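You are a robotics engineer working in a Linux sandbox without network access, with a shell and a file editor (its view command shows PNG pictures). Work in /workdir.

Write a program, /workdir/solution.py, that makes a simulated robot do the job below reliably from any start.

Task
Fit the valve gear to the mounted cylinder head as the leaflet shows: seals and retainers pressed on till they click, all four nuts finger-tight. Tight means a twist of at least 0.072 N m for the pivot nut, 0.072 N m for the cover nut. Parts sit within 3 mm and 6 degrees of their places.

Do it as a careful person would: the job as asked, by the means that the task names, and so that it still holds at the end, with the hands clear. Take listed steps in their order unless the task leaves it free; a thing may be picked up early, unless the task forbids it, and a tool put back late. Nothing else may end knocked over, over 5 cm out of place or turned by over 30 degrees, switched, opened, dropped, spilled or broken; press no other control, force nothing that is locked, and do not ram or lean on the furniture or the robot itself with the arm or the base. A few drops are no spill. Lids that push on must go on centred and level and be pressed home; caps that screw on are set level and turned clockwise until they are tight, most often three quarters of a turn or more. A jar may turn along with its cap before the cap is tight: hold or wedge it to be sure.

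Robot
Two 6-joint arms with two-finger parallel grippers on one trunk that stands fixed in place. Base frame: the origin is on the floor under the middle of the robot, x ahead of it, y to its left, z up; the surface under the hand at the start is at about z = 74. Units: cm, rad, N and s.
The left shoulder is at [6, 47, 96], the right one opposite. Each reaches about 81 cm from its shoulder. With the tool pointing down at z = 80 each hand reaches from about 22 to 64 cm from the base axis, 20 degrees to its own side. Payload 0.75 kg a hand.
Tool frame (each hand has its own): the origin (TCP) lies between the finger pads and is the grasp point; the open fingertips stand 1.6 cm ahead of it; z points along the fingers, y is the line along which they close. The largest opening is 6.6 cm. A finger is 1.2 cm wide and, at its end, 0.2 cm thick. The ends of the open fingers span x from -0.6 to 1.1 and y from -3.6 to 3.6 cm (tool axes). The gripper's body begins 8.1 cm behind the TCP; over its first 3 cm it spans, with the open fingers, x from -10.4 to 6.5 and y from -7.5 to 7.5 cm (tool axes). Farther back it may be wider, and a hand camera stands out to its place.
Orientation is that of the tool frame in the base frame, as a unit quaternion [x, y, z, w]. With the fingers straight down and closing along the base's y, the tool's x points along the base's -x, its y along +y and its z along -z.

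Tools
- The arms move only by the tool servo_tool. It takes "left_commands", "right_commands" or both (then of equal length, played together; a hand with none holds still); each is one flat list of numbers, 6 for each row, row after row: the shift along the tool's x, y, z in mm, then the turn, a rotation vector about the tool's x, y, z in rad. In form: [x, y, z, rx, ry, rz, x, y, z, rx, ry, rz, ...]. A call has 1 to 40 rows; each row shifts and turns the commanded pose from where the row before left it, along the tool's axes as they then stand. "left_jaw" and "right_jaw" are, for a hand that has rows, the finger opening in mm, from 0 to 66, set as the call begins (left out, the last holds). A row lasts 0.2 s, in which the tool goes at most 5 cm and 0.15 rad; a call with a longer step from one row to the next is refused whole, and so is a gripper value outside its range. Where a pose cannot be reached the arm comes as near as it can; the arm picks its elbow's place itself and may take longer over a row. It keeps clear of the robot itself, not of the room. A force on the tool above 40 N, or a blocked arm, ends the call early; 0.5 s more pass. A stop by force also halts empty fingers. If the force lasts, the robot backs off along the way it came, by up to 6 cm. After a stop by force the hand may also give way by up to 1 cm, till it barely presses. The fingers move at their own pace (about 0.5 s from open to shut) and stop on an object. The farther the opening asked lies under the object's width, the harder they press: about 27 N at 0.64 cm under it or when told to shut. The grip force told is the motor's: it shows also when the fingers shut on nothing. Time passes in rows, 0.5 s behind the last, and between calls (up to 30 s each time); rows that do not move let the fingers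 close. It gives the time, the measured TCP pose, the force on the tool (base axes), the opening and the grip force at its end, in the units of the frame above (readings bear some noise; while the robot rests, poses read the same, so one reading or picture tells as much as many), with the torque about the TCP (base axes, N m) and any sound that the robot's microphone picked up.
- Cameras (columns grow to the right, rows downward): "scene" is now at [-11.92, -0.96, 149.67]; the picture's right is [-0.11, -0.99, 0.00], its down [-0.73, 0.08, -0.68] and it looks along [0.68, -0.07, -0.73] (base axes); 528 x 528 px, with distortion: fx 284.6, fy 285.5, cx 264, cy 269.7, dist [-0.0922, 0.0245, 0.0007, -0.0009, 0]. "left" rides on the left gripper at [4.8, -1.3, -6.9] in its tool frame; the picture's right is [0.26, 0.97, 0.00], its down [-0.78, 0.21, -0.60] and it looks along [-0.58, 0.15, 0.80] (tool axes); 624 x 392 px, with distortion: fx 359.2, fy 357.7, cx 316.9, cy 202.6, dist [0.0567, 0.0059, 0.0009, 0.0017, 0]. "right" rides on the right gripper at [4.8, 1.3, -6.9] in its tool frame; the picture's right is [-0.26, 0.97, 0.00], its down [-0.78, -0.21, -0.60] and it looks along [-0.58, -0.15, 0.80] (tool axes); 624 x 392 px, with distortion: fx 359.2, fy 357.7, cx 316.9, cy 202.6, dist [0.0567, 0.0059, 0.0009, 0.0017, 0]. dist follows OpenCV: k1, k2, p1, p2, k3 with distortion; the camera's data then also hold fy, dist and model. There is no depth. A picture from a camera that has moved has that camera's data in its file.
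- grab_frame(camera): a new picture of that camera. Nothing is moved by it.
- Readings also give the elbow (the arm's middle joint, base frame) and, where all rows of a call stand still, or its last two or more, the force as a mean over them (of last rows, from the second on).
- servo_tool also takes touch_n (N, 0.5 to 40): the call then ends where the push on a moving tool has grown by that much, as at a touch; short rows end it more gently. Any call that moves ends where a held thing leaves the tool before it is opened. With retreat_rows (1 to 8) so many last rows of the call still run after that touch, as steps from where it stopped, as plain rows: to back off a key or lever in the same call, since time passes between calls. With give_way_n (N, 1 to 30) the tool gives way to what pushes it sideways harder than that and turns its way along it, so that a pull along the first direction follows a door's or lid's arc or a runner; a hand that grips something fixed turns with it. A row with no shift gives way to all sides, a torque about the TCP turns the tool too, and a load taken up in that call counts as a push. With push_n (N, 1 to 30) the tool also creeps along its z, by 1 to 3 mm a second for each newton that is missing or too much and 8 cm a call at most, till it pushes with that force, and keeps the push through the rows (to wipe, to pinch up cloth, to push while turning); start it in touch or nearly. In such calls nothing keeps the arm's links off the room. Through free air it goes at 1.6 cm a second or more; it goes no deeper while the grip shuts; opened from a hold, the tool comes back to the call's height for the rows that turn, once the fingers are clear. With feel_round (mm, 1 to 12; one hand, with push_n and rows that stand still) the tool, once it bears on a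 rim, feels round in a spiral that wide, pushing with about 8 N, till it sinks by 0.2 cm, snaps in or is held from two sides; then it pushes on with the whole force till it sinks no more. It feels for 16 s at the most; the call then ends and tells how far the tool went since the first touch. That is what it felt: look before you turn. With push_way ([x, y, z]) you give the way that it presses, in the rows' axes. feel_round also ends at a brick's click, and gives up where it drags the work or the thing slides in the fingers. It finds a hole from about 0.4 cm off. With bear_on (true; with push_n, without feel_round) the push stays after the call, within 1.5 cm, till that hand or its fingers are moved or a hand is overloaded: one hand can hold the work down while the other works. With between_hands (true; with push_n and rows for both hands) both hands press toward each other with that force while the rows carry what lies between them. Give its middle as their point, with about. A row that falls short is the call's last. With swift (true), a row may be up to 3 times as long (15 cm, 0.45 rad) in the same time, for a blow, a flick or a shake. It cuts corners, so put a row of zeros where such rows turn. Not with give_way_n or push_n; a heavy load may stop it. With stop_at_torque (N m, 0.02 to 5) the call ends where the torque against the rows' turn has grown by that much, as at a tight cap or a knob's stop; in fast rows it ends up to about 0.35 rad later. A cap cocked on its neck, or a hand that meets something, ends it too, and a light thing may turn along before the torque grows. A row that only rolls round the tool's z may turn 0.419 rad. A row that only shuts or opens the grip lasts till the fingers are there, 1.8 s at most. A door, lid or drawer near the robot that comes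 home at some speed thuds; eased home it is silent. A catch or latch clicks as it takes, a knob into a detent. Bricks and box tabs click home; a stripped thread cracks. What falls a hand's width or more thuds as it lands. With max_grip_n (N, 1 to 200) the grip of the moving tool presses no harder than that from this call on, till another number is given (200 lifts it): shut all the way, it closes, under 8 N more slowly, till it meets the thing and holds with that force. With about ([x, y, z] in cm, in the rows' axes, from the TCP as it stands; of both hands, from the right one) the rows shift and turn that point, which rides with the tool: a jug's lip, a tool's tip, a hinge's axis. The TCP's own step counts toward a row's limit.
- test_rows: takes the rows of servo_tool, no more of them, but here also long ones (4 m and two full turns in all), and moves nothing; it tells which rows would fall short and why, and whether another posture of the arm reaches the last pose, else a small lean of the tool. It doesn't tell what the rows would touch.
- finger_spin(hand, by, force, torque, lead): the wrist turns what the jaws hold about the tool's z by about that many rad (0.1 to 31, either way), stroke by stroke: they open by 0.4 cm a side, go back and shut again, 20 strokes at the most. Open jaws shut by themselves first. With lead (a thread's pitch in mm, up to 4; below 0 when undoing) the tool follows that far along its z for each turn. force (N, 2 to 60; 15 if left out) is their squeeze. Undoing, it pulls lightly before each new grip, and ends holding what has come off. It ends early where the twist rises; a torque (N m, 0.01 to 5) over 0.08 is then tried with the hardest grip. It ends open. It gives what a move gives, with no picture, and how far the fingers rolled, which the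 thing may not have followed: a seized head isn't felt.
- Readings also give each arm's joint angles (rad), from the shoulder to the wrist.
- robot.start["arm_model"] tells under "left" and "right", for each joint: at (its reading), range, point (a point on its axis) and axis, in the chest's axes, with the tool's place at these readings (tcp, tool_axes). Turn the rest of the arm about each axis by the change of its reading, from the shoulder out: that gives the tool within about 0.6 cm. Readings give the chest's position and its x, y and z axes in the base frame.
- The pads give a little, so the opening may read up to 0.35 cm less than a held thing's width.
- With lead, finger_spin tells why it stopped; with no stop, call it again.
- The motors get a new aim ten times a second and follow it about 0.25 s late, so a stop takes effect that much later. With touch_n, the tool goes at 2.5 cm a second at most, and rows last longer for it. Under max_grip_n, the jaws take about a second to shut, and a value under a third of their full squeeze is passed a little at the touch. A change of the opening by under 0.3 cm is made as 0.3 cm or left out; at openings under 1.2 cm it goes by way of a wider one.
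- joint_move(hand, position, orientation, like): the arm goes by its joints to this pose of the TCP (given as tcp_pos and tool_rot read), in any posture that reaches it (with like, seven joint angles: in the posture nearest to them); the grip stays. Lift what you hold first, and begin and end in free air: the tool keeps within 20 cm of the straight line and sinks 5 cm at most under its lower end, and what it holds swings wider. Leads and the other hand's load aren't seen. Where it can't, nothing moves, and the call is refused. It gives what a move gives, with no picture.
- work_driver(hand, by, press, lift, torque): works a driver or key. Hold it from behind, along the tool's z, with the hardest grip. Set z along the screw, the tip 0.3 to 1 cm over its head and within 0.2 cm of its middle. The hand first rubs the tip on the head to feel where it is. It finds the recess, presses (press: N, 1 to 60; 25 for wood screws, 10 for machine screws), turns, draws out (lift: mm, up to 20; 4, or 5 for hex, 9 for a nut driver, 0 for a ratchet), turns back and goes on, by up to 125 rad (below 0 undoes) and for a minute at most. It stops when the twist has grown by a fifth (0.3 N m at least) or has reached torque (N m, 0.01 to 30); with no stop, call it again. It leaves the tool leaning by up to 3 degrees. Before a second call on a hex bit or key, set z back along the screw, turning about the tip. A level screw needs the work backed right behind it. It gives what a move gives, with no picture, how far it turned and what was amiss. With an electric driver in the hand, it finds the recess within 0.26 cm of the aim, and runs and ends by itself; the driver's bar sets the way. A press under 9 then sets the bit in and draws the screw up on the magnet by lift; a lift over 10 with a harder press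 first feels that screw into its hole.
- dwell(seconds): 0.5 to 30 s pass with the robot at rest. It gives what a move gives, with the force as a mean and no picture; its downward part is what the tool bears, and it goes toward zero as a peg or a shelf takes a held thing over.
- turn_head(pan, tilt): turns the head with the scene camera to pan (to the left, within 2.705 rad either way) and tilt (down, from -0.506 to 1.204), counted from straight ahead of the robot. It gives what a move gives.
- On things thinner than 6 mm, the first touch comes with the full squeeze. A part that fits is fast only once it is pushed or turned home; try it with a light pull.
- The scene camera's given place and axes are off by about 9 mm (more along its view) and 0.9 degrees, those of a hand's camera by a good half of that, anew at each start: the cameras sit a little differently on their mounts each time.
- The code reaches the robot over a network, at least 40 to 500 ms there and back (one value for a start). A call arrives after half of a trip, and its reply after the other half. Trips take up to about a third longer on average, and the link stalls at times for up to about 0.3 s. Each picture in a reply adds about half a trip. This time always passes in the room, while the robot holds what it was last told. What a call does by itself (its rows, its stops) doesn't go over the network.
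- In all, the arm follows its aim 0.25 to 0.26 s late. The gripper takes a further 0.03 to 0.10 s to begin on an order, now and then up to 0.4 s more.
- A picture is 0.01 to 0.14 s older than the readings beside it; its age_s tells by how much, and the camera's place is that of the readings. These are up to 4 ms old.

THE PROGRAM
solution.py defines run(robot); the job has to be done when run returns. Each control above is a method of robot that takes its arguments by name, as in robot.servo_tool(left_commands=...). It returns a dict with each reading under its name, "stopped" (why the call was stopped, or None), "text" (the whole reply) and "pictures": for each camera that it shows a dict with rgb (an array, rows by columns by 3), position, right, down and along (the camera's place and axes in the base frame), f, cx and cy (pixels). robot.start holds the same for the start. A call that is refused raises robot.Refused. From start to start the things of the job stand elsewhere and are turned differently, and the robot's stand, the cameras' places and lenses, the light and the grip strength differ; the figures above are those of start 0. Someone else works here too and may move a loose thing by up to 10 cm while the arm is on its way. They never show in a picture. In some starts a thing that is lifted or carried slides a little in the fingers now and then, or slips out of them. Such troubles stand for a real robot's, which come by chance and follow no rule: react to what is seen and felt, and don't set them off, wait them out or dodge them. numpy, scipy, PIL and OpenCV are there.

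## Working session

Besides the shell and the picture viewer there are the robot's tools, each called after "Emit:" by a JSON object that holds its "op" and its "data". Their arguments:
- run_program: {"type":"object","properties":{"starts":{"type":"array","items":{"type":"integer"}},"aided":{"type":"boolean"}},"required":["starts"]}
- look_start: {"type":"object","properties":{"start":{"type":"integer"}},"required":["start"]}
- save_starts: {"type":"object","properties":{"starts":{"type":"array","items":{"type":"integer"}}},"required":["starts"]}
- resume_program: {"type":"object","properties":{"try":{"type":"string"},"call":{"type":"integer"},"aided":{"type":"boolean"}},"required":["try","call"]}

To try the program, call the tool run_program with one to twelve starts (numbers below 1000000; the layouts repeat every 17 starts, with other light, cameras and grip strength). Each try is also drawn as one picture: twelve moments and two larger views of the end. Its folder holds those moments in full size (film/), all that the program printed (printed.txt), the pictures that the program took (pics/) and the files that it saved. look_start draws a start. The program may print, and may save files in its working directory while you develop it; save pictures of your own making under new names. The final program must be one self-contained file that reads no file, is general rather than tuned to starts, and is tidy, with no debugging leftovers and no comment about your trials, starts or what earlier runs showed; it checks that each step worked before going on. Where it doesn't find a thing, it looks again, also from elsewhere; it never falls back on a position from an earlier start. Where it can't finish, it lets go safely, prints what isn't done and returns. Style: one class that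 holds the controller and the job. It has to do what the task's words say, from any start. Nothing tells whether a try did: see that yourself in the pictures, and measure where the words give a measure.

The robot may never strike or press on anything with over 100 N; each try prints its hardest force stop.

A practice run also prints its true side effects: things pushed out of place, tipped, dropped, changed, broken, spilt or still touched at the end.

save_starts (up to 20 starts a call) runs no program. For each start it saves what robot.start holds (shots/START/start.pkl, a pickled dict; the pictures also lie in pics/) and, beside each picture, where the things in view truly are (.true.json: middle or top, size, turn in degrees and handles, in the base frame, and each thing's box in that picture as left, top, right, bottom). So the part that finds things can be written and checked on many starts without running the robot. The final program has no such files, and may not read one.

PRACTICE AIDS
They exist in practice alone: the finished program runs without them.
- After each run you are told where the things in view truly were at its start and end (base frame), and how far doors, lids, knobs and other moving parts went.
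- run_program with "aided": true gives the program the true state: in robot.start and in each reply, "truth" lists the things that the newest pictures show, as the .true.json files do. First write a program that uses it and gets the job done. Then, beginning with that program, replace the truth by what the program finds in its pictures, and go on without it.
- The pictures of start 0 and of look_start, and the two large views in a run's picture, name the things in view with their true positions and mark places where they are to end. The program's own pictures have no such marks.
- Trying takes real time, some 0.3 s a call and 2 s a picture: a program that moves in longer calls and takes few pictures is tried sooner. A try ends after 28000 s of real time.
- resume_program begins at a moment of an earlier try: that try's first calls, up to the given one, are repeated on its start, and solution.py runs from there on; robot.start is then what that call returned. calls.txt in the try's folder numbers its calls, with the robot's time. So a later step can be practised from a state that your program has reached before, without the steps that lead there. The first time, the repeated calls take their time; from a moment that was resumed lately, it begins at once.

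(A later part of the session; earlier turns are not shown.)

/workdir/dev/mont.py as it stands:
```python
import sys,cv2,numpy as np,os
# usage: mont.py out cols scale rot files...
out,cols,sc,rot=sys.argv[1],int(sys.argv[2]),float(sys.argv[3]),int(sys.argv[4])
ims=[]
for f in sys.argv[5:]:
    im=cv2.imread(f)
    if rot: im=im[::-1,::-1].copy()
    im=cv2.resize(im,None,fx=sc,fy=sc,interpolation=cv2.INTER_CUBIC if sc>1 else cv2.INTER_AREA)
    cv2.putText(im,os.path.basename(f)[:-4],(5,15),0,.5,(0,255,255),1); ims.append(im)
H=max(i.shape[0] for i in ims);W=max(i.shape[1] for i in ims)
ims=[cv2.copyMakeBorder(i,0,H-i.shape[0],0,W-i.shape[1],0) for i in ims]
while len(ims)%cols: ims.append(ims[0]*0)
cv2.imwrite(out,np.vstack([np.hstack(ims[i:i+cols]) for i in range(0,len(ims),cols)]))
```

```bash
cd /workdir && grep -A44 "PLAN gasket" runs/047_start88/log.txt | cut -c1-210 | sed -n 30,45p; python3 dev/mont.py /tmp/m.jpg 3 1 0 runs/047_start88/v205.jpg runs/047_start88/v208.jpg runs/047_start88/v209.jpg runs/047_start88/v210.jpg runs/047_start87/v140.jpg runs/047_start87/v141.jpg; ls -la /tmp/m.jpg; cat src/f_see.py
```

```text
2636 #1310     down mm [2.8 0.3] z 16.29 deg [ 1.  -0.9 -0. ] F [4. 4. 1.] w 0.64 TRUE [ 0.4  0.  16.3] yaw 0 tilt 1
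2644 #1314   v210 head score 0.77 len 432 sur 1.1 mm [0.2 0.3 0.6] deg [-0.2  0.2  0. ]
2644 #1314 INSPECT v210 gasket score 0.87 sure 0.87 len 224 seat 0.64 other 0.87 [0.63 0.   9.36] yaw -6 tilt 0 False TRUE [0.7 0.  9.4] yaw -6 tilt 0
2654 #1316   v211 head score 0.82 len 435 sur 1.3 mm [-0.9 -0.  -0.7] deg [-0.2  0.4  0. ]
2654 #1316 INSPECT v211 gasket score 0.81 sure 0.81 len 156 seat 0.66 other 0.81 [0.64 0.03 9.32] yaw -6 tilt 0 False TRUE [0.7 0.  9.4] yaw -6 tilt 0
2654 #1316 TROUBLE the gasket is caught where no hand can take it
2654 #1316 CHECKPOINT t08 call 1316
2666 #1319   v212 head score 0.81 len 477 sur 0.6 mm [-0.2 -0.3 -0. ] deg [-0.2  0.1 -0.1]
2666 #1319 INSPECT v212 gasket score 0.72 sure 0.72 len 243 seat 0.00 other 0.72 [ 0.62 -0.07  9.4 ] yaw -7 tilt 0 False TRUE [0.7 0.  9.4] yaw -6 tilt 0
2676 #1321   v213 head score 0.83 len 451 sur 0.9 mm [-0.6  0.4  0.1] deg [-0.1  0.3  0.1]
2676 #1321 INSPECT v213 gasket score 0.80 sure 0.80 len 180 seat 0.00 other 0.80 [0.63 0.02 9.33] yaw -6 tilt 0 False TRUE [0.7 0.  9.4] yaw -6 tilt 0
2676 #1321 TROUBLE the gasket is caught where no hand can take it
2676 #1321 CHECKPOINT t09 call 1321
2687 #1324   v214 head score 0.83 len 473 sur 0.8 mm [-0.4 -0.5  0.1] deg [-0.2  0.2 -0. ]
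2687 #1324 INSPECT v214 gasket score 0.84 sure 0.84 len 199 seat 0.00 other 0.84 [0.64 0.03 9.32] yaw -6 tilt 0 False TRUE [0.7 0.  9.4] yaw -6 tilt 0
2701 #1327   v215 head score 0.80 len 439 sur 1.3 mm [-0.7  0.6 -0.3] deg [ 0.2 -0.   0. ]
-rw-r--r-- 1 agent agent 721712 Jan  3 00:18 /tmp/m.jpg

    # ------------------------------------------------------------------------- seeing

    def look(self, arm):
        """A hand's view; it also tells how a held thing lies in the fingers."""
        view = view_of(self.robot.grab_frame(camera=arm.name)["pictures"][arm.name])
        view.arm, view.q, view.opening = arm, arm.q.copy(), arm.opening
        view.held = [(fingers_form(round(arm.opening, 2)), inv(arm.mount))]
        view.pose, arm.view = self.tool(arm) @ arm.mount, view
        if arm.holds:
            view.shows_load = self.in_hand(view)
            view.held.append((arm.holds.thing.form, inv(arm.mount) @ arm.holds.place))
        return view

    def in_hand(self, view):
        """Finds how the held thing lies between the fingers; tells whether the picture shows it."""
        held, best = view.arm.holds, None
        tool, scale = self.tool(view.arm, view.q), min(held.thing.form.radius, 2)
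        held.thing.pose = tool @ held.place
        carry = carried_to(held.thing.pose[:3, 3], apply(tool, [0, 0, 1.4]))
        usual = (0.1, 1.5) if not (held.thing.name == "rod" and held.thing.base) else (0.03, 1.0) if held.seen else (0.1, 0.3)
        for shift, swing in (usual, (0.4, 6.0), (0.5, 15.0)):
            spread = np.r_[shift, 0.03, shift, np.array([0.5, swing, 0.5]) * DEG * scale]
            found = self.search(view, held.thing, carry @ spread_along(tool, spread) @ carry.T)
            if best is None or found.score > best.score + 0.08:
                best = found
            if best.score > (0.6 if swing < 2 else 0.5) and best.surprise < 3:
                break
        if held.thing.name == "gasket":
            best = self.rolled(view, tool, held.thing, best.pose)
        if held.thing.name == "rod":
            best = self.swung(view, tool, held.thing, best)
        if best.score > 0.35:
            held.place, held.seen = inv(tool) @ best.pose, True
        return best.score > 0.35

    @staticmethod
    def rolled(view, tool, gasket, place):
        """The gasket may also roll about the bar by which it is held: the fit that explains most edges."""
        tip, normal = apply(tool, [0, 0, 1.5]), place[:3, 2]
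        bar = unit(np.cross(tool[:3, 1], normal))
        axes, carry = np.c_[bar, np.cross(normal, bar), normal], carried_to(place[:3, 3], tip)
        cover = carry @ spread_along(axes, [0.15, 0.03, 0.1, 6 * DEG, 3 * DEG, 1 * DEG]) @ carry.T
        swings = [turn(axes @ [roll, pitch, 0] * DEG) for roll in range(-12, 13, 3) for pitch in (-3, 0, 3)]
        fits = [fit(view, gasket.form, place, cover, reach=6, start=pose(tip - swing @ tip, axes=swing) @ place, tries=6)
                for swing in swings]
        return max(fits, key=lambda f: (f.score - 0.5) * f.length - 0.3 * f.surprise ** 2)

    @staticmethod
    def swung(view, tool, rod, found):
        """A rod's foot may have swung aside while its top looks the same: the fit that explains clearly more edges."""
        top = apply(found.pose, 10.75 * UP)
        carry = carried_to(found.pose[:3, 3], top)
        cover = carry @ spread_along(tool, [0.15, 0.03, 0.15, 0.7 * DEG, 10 * DEG, 0.7 * DEG]) @ carry.T
        swings = [turn(tool[:3, 1] * angle * DEG) for angle in np.arange(-24, 24.1, 1.5)]
        fits = [fit(view, rod.form, found.pose, cover, reach=5, start=pose(top - swing @ top, axes=swing) @ found.pose, tries=6)
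                for swing in swings]
        return max([found, *fits], key=lambda f: (f.score - 0.45) * f.length + 3 * (f is found))

    def find_mount(self, arm, views):
        """Finds the camera's place on the hand from the fingertips' outlines; tells whether they fit."""
        cover = spread_along(arm.mount, [0.7, 0.7, 1.2, *[0.6 * DEG] * 3])
        across, along = np.linspace(-2.4, 2.4, 7), np.linspace(-2.8, 2.8, 15)
        places = [pose(arm.mount[:3, :3] @ shift) for shift in itertools.product(across, across, along)]
        shown = [(Record(**{**vars(view), "pose": arm.mount, "held": []}), fingers_form(round(view.opening, 2)))
                 for view in views]
        starts = [fit(view, form, np.eye(4), cover, start=start).pose
                  for view, form in shown[-3:] for start in sweep(view, form, places, 22, keep=8)]
        fits = max(([fit(view, form, np.eye(4), cover, reach=5, start=start) for view, form in shown] for start in starts),
                   key=lambda row: sum(f.score for f in row))
        self.note("fingers", np.array([f.score for f in fits]), np.array([f.pose[2, 3] for f in fits]))
        if np.mean([f.score for f in fits]) < (0.6 if len(views) < 6 else 0.53):
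            return False
        info = np.linalg.inv(cover) + sum(f.info for f in fits)
        step = np.linalg.solve(info, sum(f.info @ step_between(np.eye(4), f.measured) for f in fits))
        arm.mount = inv(nudged(np.eye(4), step)) @ arm.mount
        for view in views:
            view.held = [(view.held[0][0], inv(arm.mount))]
            view.pose = self.tool(arm, view.q) @ arm.mount
        return True

    def new_thing(self, name, place, doubt=2.0, sure=1.0):
        """A thing that stands on the table about here."""
        toppled = lean_of(place) > 1
        height, tilt = (0.4, 0.08) if name == "gasket" else (0.03, 0.015) if toppled else (0.01, 0.001)
        turned = 1e-3 if PERIOD[name] == 0 and abs(place[2, 2]) > 0.99 else 0.15
        spread = np.array([doubt, doubt, height, tilt, tilt, turned])
        return Record(name=name, form=self.forms[name], pose=place, rest=place, spread=spread, slots=None, seat=None,
                      base=None, sure=sure)

    def forget(self, thing):
        """Strikes a thing, and what rests on it, from the list."""
        if thing:
            self.things = [other for other in self.things if other is not thing and other.base is not thing]
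            if thing.seat:
                thing.seat.part = None

    def lose(self, thing, dropped):
        """Notes that a thing has to be found anew, and whether it may have toppled."""
        self.forget(thing)
        self.lost_at, self.barren = middle_of(thing), []
        if dropped:
            self.dropped.add(thing.name)

    def sight_noise(self, view, thing):
        """What the arm's play and a picture's blur add to a sighting, as a covariance."""
        eye, point = view.pose[:3, 3], thing.pose[:3, 3]
        rates = carried_to(point, self.tool(view.arm, view.q)[:3, 3]) * np.repeat([0.035, 0.1 * DEG], 3)
        ray, pixel = point - eye, norm(point - eye) / (view.f * thing.form.radius)
        depth = np.r_[ray * 0.5 * pixel, 0, 0, 0]
        return rates @ rates.T + np.outer(depth, depth) + np.diag(np.repeat([0, pixel], 3) ** 2)

    def doubt_of(self, view, thing):
        """The covariance of the pose at which this view should show the thing."""
        rates = self.error_rates(view.arm, view.q, thing.pose[:3, 3])
        if thing.slots is None:
            cover = rates @ self.belief[np.ix_(view.arm.slots, view.arm.slots)] @ rates.T + np.diag(thing.spread ** 2)
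        else:
            slots, rates = np.r_[view.arm.slots, thing.slots], np.c_[rates, -np.eye(6)]
            cover = rates @ self.belief[np.ix_(slots, slots)] @ rates.T
        return 2 * (cover + self.sight_noise(view, thing))

    def blockers(self, view, thing):
        """The things that may stand between the camera and this one."""
        eye, middle = view.pose[:3, 3], middle_of(thing)
        out = []
        for other in self.things:
            to = middle_of(other) - eye
            along = np.clip(to @ unit(middle - eye), 0, norm(middle - eye))
            if other is not thing and norm(to - unit(middle - eye) * along) < other.form.radius + thing.form.radius:
                out.append((other.form, other.pose))
        return out

    def search(self, view, thing, cover):
        """The best fit of a thing's shape within its doubt."""
        ray = middle_of(thing) - view.pose[:3, 3]
        flat, size = np.eye(3) - np.outer(unit(ray), unit(ray)), thing.form.radius * view.f / norm(ray)
        across = math.sqrt(np.linalg.eigvalsh(flat @ cover[:3, :3] @ flat)[-1]) * view.f / norm(ray)
        depth = math.sqrt(unit(ray) @ cover[:3, :3] @ unit(ray))
        others, starts = self.blockers(view, thing), [thing.pose]
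        if across > 4:
            shares = (0, -0.8, 0.8, -1.6, 1.6) if depth / norm(ray) * size > 2.5 else (0,)
            places = [shifted(thing.pose, unit(ray) * depth * share) for share in shares]
            starts = sweep(view, thing.form, places, min(2.5 * across + 4, 110), others)
        fits = [fit(view, thing.form, thing.pose, cover, others, min(8.0, 3 + 2 * across), start) for start in starts]
        return max(fits, key=lambda f: f.score * min(f.length, 12) / 12 - 0.004 * f.surprise ** 2)

    def sight(self, view, thing, least):
        """Looks for a thing where it is believed to be; a sighting corrects it and the arm's errors."""
        view.pose = self.tool(view.arm, view.q) @ view.arm.mount
        if thing.name == "stand":
            thing.form = stand_form([rod.offset[1, 3] for rod in self.things if rod.base is thing])
        cover = self.doubt_of(view, thing)
        found = self.search(view, thing, cover)
        if found.score < 0.85 * usual_score(thing.name, thing.pose) and found.length >= 8:
            wider = self.search(view, thing, cover + np.diag(np.repeat([0.1, 0], 3)))
            found = wider if wider.score > found.score + 0.1 else found
        if found.score < least or found.length < 8 or found.surprise > 5:
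            return None
        self.record(view, thing, found)
        return found

    def pose_in(self, view, thing):
        """The pose of the head or the stand as this very view shows it."""
        found = self.sight(view, thing, 0.3)
        return found.pose if found else thing.pose

    def record(self, view, thing, found):
        spin = np.r_[0, 0, 0, thing.pose[:3, 2]] * (PERIOD[thing.name] == 0)
        noise = self.sight_noise(view, thing) + np.outer(spin, spin) + np.eye(6) * 1e-9
        weight = found.info - found.info @ np.linalg.solve(found.info + np.linalg.inv(noise), found.info)
        if thing.slots is None:
            thing.pose = thing.rest = nudged(thing.rest, step_between(thing.rest, found.pose) * [1, 1, 0, 0, 0, 1])
            thing.spread = np.r_[5, 5, thing.spread[2:]]
        relative = inv(view.pose) @ found.pose
        self.sightings.append(Record(arm=view.arm, q=view.q, thing=thing, weight=weight,
                                     relative=inv(view.pose) @ found.measured))
        self.calibrate()
        view.pose = self.tool(view.arm, view.q) @ view.arm.mount
        found.pose = view.pose @ relative

    def calibrate(self):
        """Solves for the arms' errors and the things' poses that explain all sightings best."""
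        things = list({id(s.thing): s.thing for s in self.sightings}.values())
        for k, thing in enumerate(things):
            thing.slots = np.arange(6) + 36 + 6 * k
        stiffness = 1 / np.concatenate([ERROR_SPREAD, ERROR_SPREAD] + [thing.spread for thing in things]) ** 2
        for _ in range(6):
            info = np.diag(stiffness)
            pull = -stiffness * np.concatenate([arm.error for arm in self.arms]
                                               + [step_between(thing.rest, thing.pose) for thing in things])
            for s in self.sightings:
                seen = self.tool(s.arm, s.q) @ s.arm.mount @ s.relative
                miss = step_between(s.thing.pose, seen)
                slots, rates = np.r_[s.arm.slots, s.thing.slots], np.c_[self.error_rates(s.arm, s.q, seen[:3, 3]), -np.eye(6)]
                s.misfit = math.sqrt(max(miss @ s.weight @ miss, 0))
                weighted = rates.T @ s.weight * min(1, 4 / (s.misfit + 1e-9))
                info[np.ix_(slots, slots)] += weighted @ rates
                pull[slots] -= weighted @ miss
            self.belief = np.linalg.inv(info)
            step = self.belief @ pull
            for arm in self.arms:
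                arm.error = arm.error + step[arm.slots]
            for thing in things:
                thing.pose = nudged(thing.pose, step[thing.slots])
            if step @ info @ step < 1:
                break
        for thing in self.things:
            if thing.base:
                thing.pose = thing.base.pose @ thing.offset
```

View /tmp/m.jpg

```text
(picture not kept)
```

```bash
cd /workdir && cat src/e_drive.py src/d_arm.py; cat /tmp/t8.py; sed -n 1307,1312p runs/047_start88/calls.txt | cut -c1-600
```

```text
# ----------------------------------------------------------------------------- the job

# A joint trails its command by bias + way * play + load * sag + way * |load| * drag (degrees, N m).
LAG = np.array([[0, 0.14, 0, 0], [0, 0.45, -0.13, 0.06], [0, 0.42, -0.05, 0], [0, 0.15, -0.6, 0], [0, 0.2, -0.3, 0],
                [0, 0.12, 0, 0]]) * DEG
LAG_SPREAD = np.array([[0.1, 0.05, 0, 0], [0.4, 0.25, 0.04, 0.03], [0.3, 0.2, 0.06, 0.02], [0.15, 0.05, 0.3, 0],
                       [0.2, 0.08, 0.3, 0], [0.2, 0.05, 0, 0]]) * DEG
LAG_NOISE = np.array([0.06, 0.1, 0.13, 0.12, 0.13, 0.14]) * DEG
COMMAND_NOISE = np.repeat([0.07, 0.15 * DEG], 3)
GIVE = np.array([0.33, 0.33, 0.3, 0.6, 0.55, 1.0]) * DEG
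SHOULDER = 12.9  # a shoulder lifts by a degree a row for each N m that its load stays below this

# What the readings miss: six joint offsets, three joints' bending, the base's place, the hand's seat.
ERROR_SPREAD = np.r_[np.array([1.2, 1.2, 1.5, 4, 4, 5, 0.05, 0.1, 0.3]) * DEG, [0.15] * 3, [0.08] * 3, [0.3 * DEG] * 3]
BENDING = [1, 2, 4]


class Trouble(Exception):
    """A step did not go as planned."""


SETBACKS = (Trouble, ValueError, LookupError, cv2.error)


class ValveGearJob:
    """Drives both arms by their cameras and fits the valve gear, part by part."""

    def __init__(self, robot):
        self.robot, self.reply, self.sounds = robot, robot.start, []
        self.forms = part_forms()
        self.clouds = {name: cloud_of(form) for name, form in self.forms.items()}
        self.shell = cloud_of(shape(fingers_form(6.6, True).solids[-4:]), 1.5)
        self.things, self.sightings, self.seats, self.head = [], [], assembly(None), None
        self.shunned, self.tried = collections.Counter(), None
        self.lost_at, self.dropped, self.barren = None, set(), []
        self.arms = [self.new_arm(name, 18 * k) for k, name in enumerate(("left", "right"))]
        self.belief = np.diag(np.tile(ERROR_SPREAD, 2) ** 2)
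        self.take_in(robot.start)

    def new_arm(self, name, first):
        start = self.robot.start
        links = links_of(start["arm_model"][name], np.array(start["chest position"]))
        mount = inv(self.read_pose(start, name)) @ view_of(start["pictures"][name]).read
        return Record(name=name, links=links, side=np.sign(links.shoulder[1]), mount=mount, error=np.zeros(18),
                      slots=np.arange(first, first + 18), lag=LAG.copy(), lag_cover=[np.diag(s ** 2) for s in LAG_SPREAD],
                      aim=None, command=None, way=np.zeros(6), synced=False, holds=None, parked=False, bench=np.array([150.0, 120.0, 84.0]))

    # ------------------------------------------------------------------------ readings

    @staticmethod
    def read_pose(reply, name):
        return pose(reply[name + "_tcp_pos"], axes=Rotation.from_quat(reply[name + "_tool_rot"]).as_matrix())

    def call(self, control, **arguments):
        try:
            reply = getattr(self.robot, control)(**arguments)
        except self.robot.Refused as refusal:
            raise Trouble(f"the robot refused a call ({refusal})") from refusal
        self.take_in(reply)
        return reply

    def take_in(self, reply):
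        self.reply = reply
        self.sounds += [word for word in ("click", "snap", "thud", "crack") if word in reply["text"]]
        weights = np.repeat([100, 700], 3)
        for arm in self.arms:
            q = np.array(reply[arm.name + "_joint angles"])[JOINTS] * arm.links.signs
            miss = step_between(forward(arm.links, q), self.read_pose(reply, arm.name)) * weights
            rates = jacobian_of(arm.links, q) * weights[:, None]
            arm.q = q + np.linalg.solve(rates.T @ rates + np.eye(6) * 1500 ** 2, rates.T @ miss)
            arm.opening, arm.squeeze = reply[arm.name + "_grip_width"], reply[arm.name + "_finger_force"]
            arm.force = np.array(reply.get(arm.name + "_mean force", reply[arm.name + "_contact_force"]))

    # ------------------------------------------------------------- where the hands truly are

    @staticmethod
    def joint_error(arm, q):
        error = arm.error[:6].copy()
        error[BENDING] += arm.error[6:9] * weight_on(arm.links, q)[BENDING]
        return error

    def tool(self, arm, q=None):
        q = arm.q if q is None else q
        place = shifted(forward(arm.links, q + self.joint_error(arm, q)), arm.error[9:12])
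        return place @ nudged(np.eye(4), arm.error[12:])

    def joints_for(self, arm, tool):
        """The joint readings at which the tool truly has this pose, or None if there are none."""
        q = inverse(arm.links, shifted(tool @ inv(nudged(np.eye(4), arm.error[12:])), -arm.error[9:12]))
        if q is not None:
            q = wrap(q - self.joint_error(arm, q - arm.error[:6]))
            if np.all((q > arm.links.limits[:, 0] + 0.02) & (q < arm.links.limits[:, 1] - 0.02)) and q[2] > 0.33:
                return q
        return None

    def joints_near(self, arm, tool):
        """Like joints_for, but leans the tool a little about its fingertips where that brings it within reach."""
        tip = apply(tool, [0, 0, 1.6])
        for angle in np.arange(0, 7, 1.5) * DEG:
            for axis in np.vstack([np.eye(3), -np.eye(3)]):
                swing = turn(axis * angle)
                q = self.joints_for(arm, pose(tip - swing @ tip, axes=swing) @ tool)
                if q is not None:
                    return q
        return None

    def error_rates(self, arm, q, point):
        """How a pose seen at this point moves with each of the arm's errors."""
        tool, points, axes = forward(arm.links, q + self.joint_error(arm, q), True)
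        joints = np.vstack([np.cross(axes, point - points).T, axes.T])
        return np.c_[joints, (joints * weight_on(arm.links, q))[:, BENDING], np.eye(6)[:, :3],
                     carried_to(point, tool[:3, 3]) @ np.kron(np.eye(2), tool[:3, :3])]

    # ------------------------------------------------------------------------- motion

    @staticmethod
    def lag_terms(arm, q, way):
        load = weight_on(arm.links, q)
        return np.c_[np.ones(6), way, load, way * np.abs(load)]

    def lag_at(self, arm, q, way):
        return np.sum(arm.lag * self.lag_terms(arm, q, way), 1)

    def resting_aim(self, arm):
        """The joint commands under which the arm stays where it is."""
        return arm.q + self.lag_at(arm, arm.q, np.zeros(6))

    @staticmethod
    def doubt_lag(arm):
        for cover, noise in zip(arm.lag_cover, LAG_NOISE):
            cover[0, 0] += (4 * noise) ** 2

    def learn_lag(self, arm, distance):
        """After a move through free air, updates how far each joint trails its command."""
        terms = self.lag_terms(arm, arm.q, arm.way)
        noise = LAG_NOISE ** 2 + np.linalg.pinv(jacobian_of(arm.links, arm.q)) ** 2 @ COMMAND_NOISE ** 2
        for j, cover in enumerate(arm.lag_cover):
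            cover[0, 0] += (LAG_NOISE[j] * (0.2 + 0.04 * min(distance, 25))) ** 2
            if abs(arm.way[j]) > 0.95:
                gain = cover @ terms[j] / (terms[j] @ cover @ terms[j] + noise[j])
                arm.lag[j] += gain * np.clip(arm.aim[j] - arm.q[j] - arm.lag[j] @ terms[j], -1.5 * DEG, 1.5 * DEG)
                cover -= np.outer(gain, terms[j] @ cover)
        arm.lag[:, 1] = arm.lag[:, 1].clip(0.3 * LAG[:, 1], 2.5 * LAG[:, 1])

    def sync(self, arm, q=None):
        """Commands the arm by an absolute pose, so that its command is known exactly again."""
        q = self.resting_aim(arm) if q is None else q
        place, arm.synced = forward(arm.links, q), True
        self.call("joint_move", hand=arm.name, position=place[:3, 3].tolist(),
                  orientation=Rotation.from_matrix(place[:3, :3]).as_quat().tolist(),
                  like=np.insert(q * arm.links.signs, 2, 0).tolist())
        arm.aim, arm.command = q, place

    def send(self, arm, aims, opening=None, **options):
        """Plays joint commands, a row each; tells whether they ran through."""
        rows = []
        for aim in aims:
            start, goal = arm.command, forward(arm.links, aim)
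            step = step_between(start, goal)
            count = int(max(norm(step[:3]) / 4.8, norm(step[3:]) / 0.145)) + 1
            for k in range(count):
                rest = inv(arm.command) @ nudged(start, step * (k + 1) / count)
                shift, swing = np.round(rest[:3, 3], 2), np.round(turn_vector(rest), 3)
                rows.append([*shift * 10, *swing])
                arm.command = arm.command @ pose(shift, axes=turn(swing))
        if opening is not None:
            options[arm.name + "_jaw"] = float(np.clip(opening * 10, 0, 66))
        arm.aim, arm.parked = aims[-1], False
        for first in range(0, len(rows), 40):
            reply = self.call("servo_tool", **{arm.name + "_commands": np.ravel(rows[first:first + 40]).tolist()}, **options)
            stopped = reply["stopped"] or "commanded pose" in reply["text"] or "out of reach" in reply["text"]
            if stopped:
                arm.aim, arm.synced = self.resting_aim(arm), False
                arm.command = forward(arm.links, arm.aim)
                self.doubt_lag(arm)
            if arm.holds and ("left the tool" in reply["text"] or arm.opening < 0.4 * arm.holds.hold.width):
                self.tried = None
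                raise Trouble(f"the {arm.holds.thing.name} has left the fingers")
            if stopped:
                return False
        return True

    def glide(self, arm, path, speed=4.0, free=True, push=None, pause=0, **options):
        """Moves through joint waypoints, leading each joint by its lag; speed is in cm a row."""
        path = np.array([arm.q, *path])
        poses = [forward(arm.links, q) for q in path]
        steps = np.array([step_between(a, b) for a, b in zip(poses, poses[1:])])
        spare = SHOULDER - np.abs([weight_on(arm.links, q)[1] for q in path[1:]])
        spare -= 1.5 * bool(arm.holds and arm.holds.thing.name == "cover")
        lengths = np.max([np.linalg.norm(steps[:, :3], axis=1), np.linalg.norm(steps[:, 3:], axis=1) * 28,
                          np.abs(np.diff(path, axis=0)).max(1) * 24,
                          -np.diff(path[:, 1]) / DEG / np.maximum(spare, 0.25) * speed], 0)
        marks = np.r_[0, np.cumsum(lengths + 1e-9)]
        count = int(marks[-1] / speed + (2.5 if marks[-1] > 2 * speed else 1.0))
        pace = np.minimum(np.minimum(np.arange(count) + 0.6, count - np.arange(count) - 0.4), 2)
        middle, edge = self.lag_at(arm, arm.q, np.zeros(6)), self.lag_at(arm, arm.q, np.ones(6))
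        moving = np.ptp(path, axis=0) > 0.35 * LAG_NOISE
        way, last, aims = ((arm.aim - arm.q - middle) / (edge - middle)).clip(-1, 1), arm.q, []
        for mark in np.cumsum(pace) / pace.sum() * marks[-1]:
            q = np.array([np.interp(mark, marks, column) for column in path.T])
            way, last, lead = (way + (q - last) / (0.2 * LAG_NOISE)).clip(-1, 1) * moving, q, 0
            if push is not None:
                lead = GIVE * (jacobian_of(arm.links, q)[:3].T @ push) / 100
                way = (lead / (0.1 * DEG)).clip(-1, 1)
            aims.append(q + self.lag_at(arm, q, way) + lead)
        arm.way = way
        done = self.send(arm, [arm.aim] * pause + aims, **options)
        if free and push is None:
            if not done:
                raise Trouble("the arm was stopped on its way")
            self.learn_lag(arm, marks[-1])
        return done

    def line(self, arm, goals, start=None):
        """Joint waypoints along straight lines through the tool poses, or None if they leave the reach."""
        here, path = self.tool(arm) if start is None else start, []
        for goal in goals:
            step = step_between(here, goal)
            count = int(max(norm(step[:3]) / 1.0, norm(step[3:]) / 0.1)) + 1
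            path += [self.joints_near(arm, blend(here, goal, (k + 1) / count)) for k in range(count)]
            here = goal
        if any(q is None for q in path) or np.abs(np.diff([path[0], *path], axis=0)).max() > 0.8:
            return None
        return path

    def slide(self, arm, *goals, speed=1.5, **options):
        path = self.line(arm, goals)
        if path is None:
            raise Trouble("a pose is out of reach")
        return self.glide(arm, path, speed, **options)

    def wiggle(self, arm, goal, radius, loops):
        """Moves to a pose while the wrist draws small circles."""
        end, count = self.joints_near(arm, goal), 8 * loops
        if end is None:
            raise Trouble("a pose is out of reach")
        path, angles = np.linspace(arm.q, end, count + 1)[1:], np.arange(1, count + 1) * math.pi / 4
        swing = radius / arm.links.hand * np.minimum(np.minimum(angles / 4, (angles[-1] - angles) / 2), 1)
        path[:, 3] += swing * np.sin(angles) / max(math.sin(end[4]), 0.4)
        path[:, 4] += swing * np.cos(angles)
        return self.glide(arm, path, max(radius, norm(step_between(self.tool(arm), goal)[:3]) / count), free=False)

    def settle(self, arm, goal, across, height, point=(0, 0, 1.4), turned=1.2 * DEG, tries=5, free=True):
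        """Corrects the tool till a point that rides with it lies where the goal has it, asking less with each try."""
        for count in range(tries):
            here, slack = self.tool(arm), 1.25 ** count
            miss = (apply(goal, point) - apply(here, point)) / slack
            if norm(miss[:2]) < across and abs(miss[2]) < height and norm(step_between(here, goal)[3:]) < turned * slack:
                return
            end = self.joints_near(arm, goal)
            if count and norm(miss) > 0.25 and end is not None:
                arm.lag[:, 0] += 0.7 * (end - arm.q).clip(-1.5 * DEG, 1.5 * DEG)
                self.doubt_lag(arm)
            self.slide(arm, goal, speed=0.6, free=free)

    def grip(self, arm, opening, rows=3, **options):
        """Sets the fingers while the arm stays where it is."""
        return self.send(arm, [self.resting_aim(arm)] * rows, opening, **options)

    def shut(self, arm, force):
        """Closes the fingers with this force, and waits till they stand still."""
        for _ in range(8):
            was = arm.opening
            self.grip(arm, 0, 4, max_grip_n=force)
            if was - arm.opening < 0.03:
                break


# -------------------------------------------------------------------------- kinematics

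JOINTS = [0, 1, 3, 4, 5, 6]


def about_y(angle):
    c, s = math.cos(angle), math.sin(angle)
    return np.array([[c, 0, s], [0, 1, 0], [-s, 0, c]])


def about_z(angle):
    c, s = math.cos(angle), math.sin(angle)
    return np.array([[c, -s, 0], [s, c, 0], [0, 0, 1]])


def links_of(model, chest):
    """An arm's measures, from the robot's own model of it."""
    at, points = np.array(model["at"])[JOINTS], np.array(model["point"])[JOINTS] + chest
    side = np.sign(model["axis"][0][2])
    upper = about_y(-at[1]) @ about_z(-side * at[0]) @ (points[2] - points[1])
    return Record(shoulder=points[1], upper=upper * [1, 0, 1], fore=norm(points[4] - points[2]),
                  hand=norm(model["tcp"] + chest - points[4]), signs=np.array([side, 1, 1, side, 1, side]),
                  limits=np.array(model["range"])[JOINTS])


def forward(links, q, full=False):
    """The tool's pose at these joint angles; in full, also a point on each joint's axis, and the axes."""
    waist = about_z(q[0])
    fore = waist @ about_y(q[1] + q[2])
    rolled = fore @ about_z(q[3])
    axes = rolled @ about_y(q[4]) @ about_z(q[5])
    elbow = links.shoulder + waist @ about_y(q[1]) @ links.upper
    wrist = elbow + fore[:, 2] * links.fore
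    tool = pose(wrist + axes[:, 2] * links.hand, axes=axes)
    if not full:
        return tool
    return (tool, np.array([links.shoulder, links.shoulder, elbow, wrist, wrist, wrist]),
            np.array([UP, waist[:, 1], waist[:, 1], fore[:, 2], rolled[:, 1], axes[:, 2]]))


def jacobian_of(links, q):
    tool, points, axes = forward(links, q, True)
    return np.vstack([np.cross(axes, tool[:3, 3] - points).T, axes.T])


def inverse(links, tool, bend=1):
    """The joint angles for a tool pose, with the wrist bent this way, or None out of reach."""
    wrist = tool[:3, 3] - tool[:3, 2] * links.hand - links.shoulder
    upper, fore, distance = norm(links.upper), links.fore, norm(wrist)
    if not 12 < distance < upper + fore:
        return None
    crook = math.atan2(links.upper[0], links.upper[2])
    lift = math.acos((distance ** 2 + upper ** 2 - fore ** 2) / (2 * distance * upper))
    a, b = bearing(wrist), math.acos(wrist[2] / distance) - lift - crook
    c = math.acos((distance ** 2 - upper ** 2 - fore ** 2) / (2 * upper * fore)) + crook
    rest = (about_z(a) @ about_y(b + c)).T @ tool[:3, :3]
    return np.array([a, b, c, math.atan2(bend * rest[1, 2], bend * rest[0, 2]), bend * lean_of(rest),
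                     math.atan2(bend * rest[2, 1], -bend * rest[2, 0])])


def weight_on(links, q):
    """Roughly the torque (N m) that the arm's own weight puts on each joint."""
    tool, points, axes = forward(links, q, True)
    masses = [(0.8, (points[1] + points[2]) / 2, 2), (0.9, (points[2] + 2 * points[3]) / 3, 3),
              (0.9, apply(tool, [-1, 0, -10]), 6)]
    return sum(np.sum(axes * np.cross(middle - points, -0.098 * mass * UP), 1) * (np.arange(6) < count)
               for mass, middle, count in masses)


def tool_axes(heading, tilt, over):
    """The fingers down and tilted toward the heading, with the camera over them or under them."""
    return about_z(heading) @ about_y(math.pi - tilt) @ about_z(math.pi * over)


def carried_to(point, origin):
    """How a small shift and turn about the origin moves a pose that lies at the point."""
    out = np.eye(6)
    out[:3, 3:] = np.cross(np.eye(3), point - origin).T
    return out


def spread_along(axes, spread):
    """The covariance, in base axes, of shifts and turns with these spreads along the given axes."""
    both = np.kron(np.eye(2), axes[:3, :3]) * spread
    return both @ both.T
import sys; sys.path.insert(0,'/workdir/dev')
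exec(open('/workdir/dev/devjob.py').read())
def moves(run):
    f=open('/workdir/runs/%s/moves.pkl'%run,'rb'); out=[]
    while 1:
        try: out.append(Loader(f).load())
        except EOFError: return out
run=sys.argv[1]; t0,t1=map(float,sys.argv[3:5])
J=Dev.resume(Record(start={'clock':0}),'/workdir/runs/%s/ck_%s.pkl'%(run,sys.argv[2])); spot=J.seats[int(sys.argv[2])-1]
for m in moves(run):
    if t0<m['t0']<t1:
        arm=[a for a in J.arms if a.name==m['arm']][0]; H=inv(J.head.pose)
        def tip(q): T=H@J.tool(arm,q); return (apply(T,[0,0,1.6])-[*spot.place[:2,3],0]).round(2), round(bearing(T[:3,2])/DEG)
        print('%.0f'%m['t0'],m['by'],len(m['path']),'goal',*tip(m['path'][-1]),'got',*tip(m['q1']),m['ok'])
        print('       dq',np.degrees(m['path'][-1]-m['q0']).round(2),'aim-goal',np.degrees(m['aim']-m['path'][-1]).round(2),'got-goal',np.degrees(m['q1']-m['path'][-1]).round(2),'way',m['way'].round(1)); print('       lag0',np.degrees(m['lag'][:,0]).round(2), 'q',m['q1'].round(2))
1307 2633.4 s servo_tool
1308 2633.6 s grab_frame
1309 2636.5 s servo_tool
1310 2636.6 s grab_frame
1311 2639.1 s servo_tool
1312 2641.3 s servo_tool
```

```bash
cd /workdir && OMP_NUM_THREADS=1 python3 /tmp/t8.py 047_start88 14 2618 2642; grep -n "!!" runs/047_start88/log.txt | cut -c1-420; grep -n "!!" runs/047_start85/log.txt runs/047_start94/log.txt runs/047_start92/log.txt | grep -v snap| cut -c1-420
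```

```text
74:268 #85   !! servo_tool ['heard: snap']
94:319 #118   !! servo_tool ['heard: snap']
160:452 #202   !! servo_tool ['heard: snap']
180:504 #235   !! servo_tool ['heard: snap']
542:1629 #746   !! servo_tool ['stopped in row 2 (left hand): the force on the tool passed its limit at 43 N (the readings are from after the stop); the commanded pose is now the measured one']
548:1638 #752   !! servo_tool ['stopped in row 4 (left hand): the force on the tool passed its limit at 43 N (the readings are from after the stop); the commanded pose is now the measured one']
runs/047_start85/log.txt:343:1126 #522   !! servo_tool ['stopped in row 31 (left hand): the held thing left the tool; the commanded pose is now the measured one']
runs/047_start85/log.txt:483:1926 #895   !! servo_tool ['left hand out of reach, approached as far as the arm can: row 1 (row 1: the arm is stretched; short by 0.5 cm and 0.017 rad)']
runs/047_start85/log.txt:502:1976 #920   !! servo_tool ['stopped in row 4 (right hand): the held thing left the tool; the commanded pose is now the measured one']
runs/047_start94/log.txt:86:344 #94   !! servo_tool ['stopped in row 2 (left hand): the force on the tool passed its limit at 42 N (the readings are from after the stop); the commanded pose is now the measured one']
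runs/047_start94/log.txt:87:355 #99   !! servo_tool ['heard: thud']
runs/047_start94/log.txt:119:439 #127   !! servo_tool ['stopped in row 1 (right hand): the force on the tool passed its limit at 44 N (the readings are from after the stop); the commanded pose is now the measured one']
runs/047_start94/log.txt:553:1672 #460   !! servo_tool ["left hand out of reach, approached as far as the arm can: row 40 (row 40: the arm would meet the robot's body; short by 0.3 cm and 0.105 rad)"]
runs/047_start92/log.txt:453:1445 #724   !! servo_tool ['stopped in row 5 (right hand): the held thing left the tool; the commanded pose is now the measured one']
runs/047_start92/log.txt:487:1794 #914   !! servo_tool ['stopped in row 5 (right hand): the held thing left the tool; the commanded pose is now the measured one']
runs/047_start92/log.txt:620:2613 #1366   !! servo_tool ['stopped in row 12 (right hand): the held thing left the tool; the commanded pose is now the measured one']Traceback (most recent call last):
  File "/tmp/t8.py", line 9, in <module>
    J=Dev.resume(Record(start={'clock':0}),'/workdir/runs/%s/ck_%s.pkl'%(run,sys.argv[2])); spot=J.seats[int(sys.argv[2])-1]
  File "<string>", line 101, in resume
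IndexError: list index out of range
```

```bash
cd /workdir && ls runs/047_start88/ck_* | tr '\n' ' '; sed -n 90,125p dev/devjob.py | cut -c1-220; OMP_NUM_THREADS=1 python3 /tmp/t8.py 047_start88 13 2618 2642
```

```text
runs/047_start88/ck_00.pkl runs/047_start88/ck_01.pkl runs/047_start88/ck_02.pkl runs/047_start88/ck_03.pkl runs/047_start88/ck_04.pkl runs/047_start88/ck_05.pkl runs/047_start88/ck_06.pkl runs/047_start88/ck_07.pkl runs/047_start88/ck_08.pkl runs/047_start88/ck_09.pkl runs/047_start88/ck_10.pkl runs/047_start88/ck_11.pkl runs/047_start88/ck_12.pkl runs/047_start88/ck_13.pkl runs/047_start88/ck_t01.pkl runs/047_start88/ck_t02.pkl runs/047_start88/ck_t03.pkl runs/047_start88/ck_t04.pkl runs/047_start88/ck_t05.pkl runs/047_start88/ck_t06.pkl runs/047_start88/ck_t07.pkl runs/047_start88/ck_t08.pkl runs/047_start88/ck_t09.pkl runs/047_start88/ck_t10.pkl runs/047_start88/ck_t11.pkl runs/047_start88/ck_t12.pkl runs/047_start88/ck_t13.pkl runs/047_start88/ck_t14.pkl runs/047_start88/ck_t15.pkl         s.ntr=getattr(s,'ntr',0)+1; s.save('t%02d'%s.ntr)
        if s.ntr>LIMIT: raise SystemError('too many troubles')
        super().recover(spot)
    def save(s,tag):
        keep=[a.view for a in s.arms]
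        for a in s.arms: a.view=Record(**{k:vars(a.view)[k] for k in('f','centre','size','valid')})
        d={k:v for k,v in vars(s).items() if k not in('robot','reply','clouds')}
        pickle.dump(d,open('ck_%s.pkl'%tag,'wb')); s.note('CHECKPOINT',tag,'call',s.ncall)
        for a,v in zip(s.arms,keep): a.view=v
    @classmethod
    def resume(c,robot,path):
        s=c.__new__(c); vars(s).update(Loader(open(glob.glob(path)[0],'rb')).load()); s.robot=Counting(robot,s); s.reply=robot.start; s.ntr=0
        s.forms=part_forms(); s.clouds={n:cloud_of(f) for n,f in s.forms.items()}
        for t in s.things+[a.holds.thing for a in s.arms if a.holds]:
            if t.name!='stand': t.form=s.forms[t.name]
        vars(s).setdefault('dropped',set()); vars(s).setdefault('barren',[])
        for x,y in zip(s.seats,assembly(s.head)): x.base=s.head; x.sway=y.sway
        return s
LIMIT=14; WATCH=0; TASK=None; DROPS={}
def main(robot,resume=None,upto=17):
    import traceback
    J=Dev.resume(robot,'/workdir/runs/'+resume) if resume else Dev(robot)
    try:
        if not resume: J.get_ready(); J.survey(); J.note('THINGS',[(t.name,round(t.sure,2)) for t in J.things])
        elif '/ck_t' in resume: J.recover(next(x for x in J.seats if not x.done))
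        if TASK: J.save('S'); TASK(J)
        for spot in J.seats[:upto]: J.install(spot)
        if upto<17: [J.park(arm) for arm in J.arms]
        else: J.withdraw()
        J.note('FINISHED')
    except Exception: J.note('FAILED',traceback.format_exc()[-700:])
    J.note('cpu',time.process_time())

def guarded(J,f,spot,n=4):
    for _ in range(n):
        try: return f()
2619 pass_gate 1 goal [-5.02 -0.03 15.74] 97 got [-5.05 -0.11 15.67] 97 True
       dq [ 0.08 -1.05  2.78  0.23 -1.91 -1.18] aim-goal [ 0.19 -3.24  0.41  0.42 -0.3  -0.04] got-goal [-0.08 -0.08  0.31  0.19  0.04 -0.25] way [ 1. -1.  1.  1. -1. -1.]
       lag0 [ 0.07 -0.27  0.28 -0.03 -0.04  0.13] q [ 0.68  1.08  0.46  0.65  1.22 -1.02]
2622 pass_gate 1 goal [-5.02 -0.03 15.34] 97 got [-4.97 -0.11 15.72] 97 True
       dq [ 0.09 -0.02  0.66 -0.01 -0.74 -0.29] aim-goal [ 0.19 -2.05  0.41  0.3  -0.3  -0.04] got-goal [-0.07 -0.29 -0.14 -0.12  0.25  0.22] way [ 1. -0.  1. -0. -1. -1.]
       lag0 [ 0.07 -0.27  0.28 -0.03 -0.04  0.13] q [ 0.68  1.07  0.46  0.65  1.21 -1.03]
2624 pass_gate 1 goal [-4.97 -0.11 16.5 ] 97 got [-4.98 -0.15 16.33] 97 True
       dq [ 0.    0.27 -2.02 -0.35  1.41  1.09] aim-goal [ 0.07 -0.87 -0.23  0.17  0.13  0.31] got-goal [-0.01  1.23 -2.29 -0.34  1.39  0.97] way [ 0.  1. -1. -1.  1.  1.]
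       lag0 [ 0.07 -0.27  0.28 -0.03 -0.04  0.13] q [ 0.68  1.1   0.39  0.64  1.26 -0.99]
2626 pass_gate 1 goal [-4.99 -0.02 16.25] 97 got [-4.93 -0.05 15.98] 97 True
       dq [ 0.06  0.12  0.03  0.18 -0.3   0.02] aim-goal [ 0.19 -0.87  0.09  0.42 -0.3   0.13] got-goal [-0.07  0.95 -1.43 -0.06  0.67  0.22] way [ 1.  1.  0.  1. -1. -0.]
       lag0 [ 0.07 -0.27  0.28 -0.03 -0.04  0.13] q [ 0.68  1.12  0.37  0.64  1.26 -0.99]
2628 pass_gate 1 goal [-4.99 -0.02 15.7 ] 97 got [-4.98 -0.02 15.47] 97 True
       dq [ 0.07 -1.3   3.17  0.32 -1.81 -1.07] aim-goal [ 0.21 -3.26  0.41  0.43 -0.33 -0.04] got-goal [-0.    0.82 -1.27 -0.14  0.64  0.55] way [ 1. -1.  1.  1. -1. -1.]
       lag0 [ 0.08 -0.28  0.28 -0.02 -0.07  0.13] q [ 0.68  1.11  0.4   0.64  1.24 -1.  ]
2631 pass_gate 1 goal [-4.99 -0.03 15.3 ] 97 got [-4.99 -0.05 15.22] 98 True
       dq [ 0.01 -0.98  2.36  0.33 -1.39 -1.13] aim-goal [ 0.08 -3.26  0.41  0.43 -0.33 -0.04] got-goal [-0.05  0.88 -1.65 -0.11  1.    0.44] way [ 0. -1.  1.  1. -1. -1.]
       lag0 [ 0.08 -0.28  0.28 -0.02 -0.07  0.13] q [ 0.68  1.11  0.41  0.65  1.23 -1.01]
2633 put_on 1 goal [-4.99 -0.03 14.25] 98 got [-4.72  0.03 16.01] 96 True
       dq [-0.04 -0.06  2.06  0.62 -1.55 -1.12] aim-goal [-0.04 -3.26  0.41  0.44 -0.33 -0.04] got-goal [-0.1  -0.89 -1.28 -0.2   0.62  0.44] way [-1. -1.  1.  1. -1. -1.]
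       lag0 [ 0.08 -0.28  0.28 -0.02 -0.07  0.13] q [ 0.68  1.09  0.42  0.65  1.22 -1.02]
2639 put_on 7 goal [-4.53 -1.99 22.43] 96 got [-4.36 -2.29 22.04] 97 True
       dq [-1.98 -5.54 -0.34  0.96  5.08  1.6 ] aim-goal [-0.04 -3.2  -0.23  0.2   0.1   0.31] got-goal [-0.33  0.62 -0.61  0.01  0.65 -0.01] way [-1. -1. -1. -1.  1.  1.]
       lag0 [ 0.08 -0.28  0.28 -0.02 -0.07  0.13] q [ 0.64  1.    0.41  0.68  1.32 -0.99]
2641 travel 19 goal [-5.19 -5.95 16.89] 71 got [-5.21 -5.97 16.92] 71 True
       dq [  6.22  -7.35  15.48 -27.73  -4.15  27.62] aim-goal [ 0.21 -3.14  0.41 -0.03 -0.33  0.31] got-goal [-0.07 -0.32  0.62  0.26 -0.42 -0.33] way [ 1. -1.  1. -1. -1.  1.]
       lag0 [ 0.08 -0.28  0.28 -0.02 -0.07  0.13] q [ 0.75  0.87  0.69  0.2   1.24 -0.52]
```

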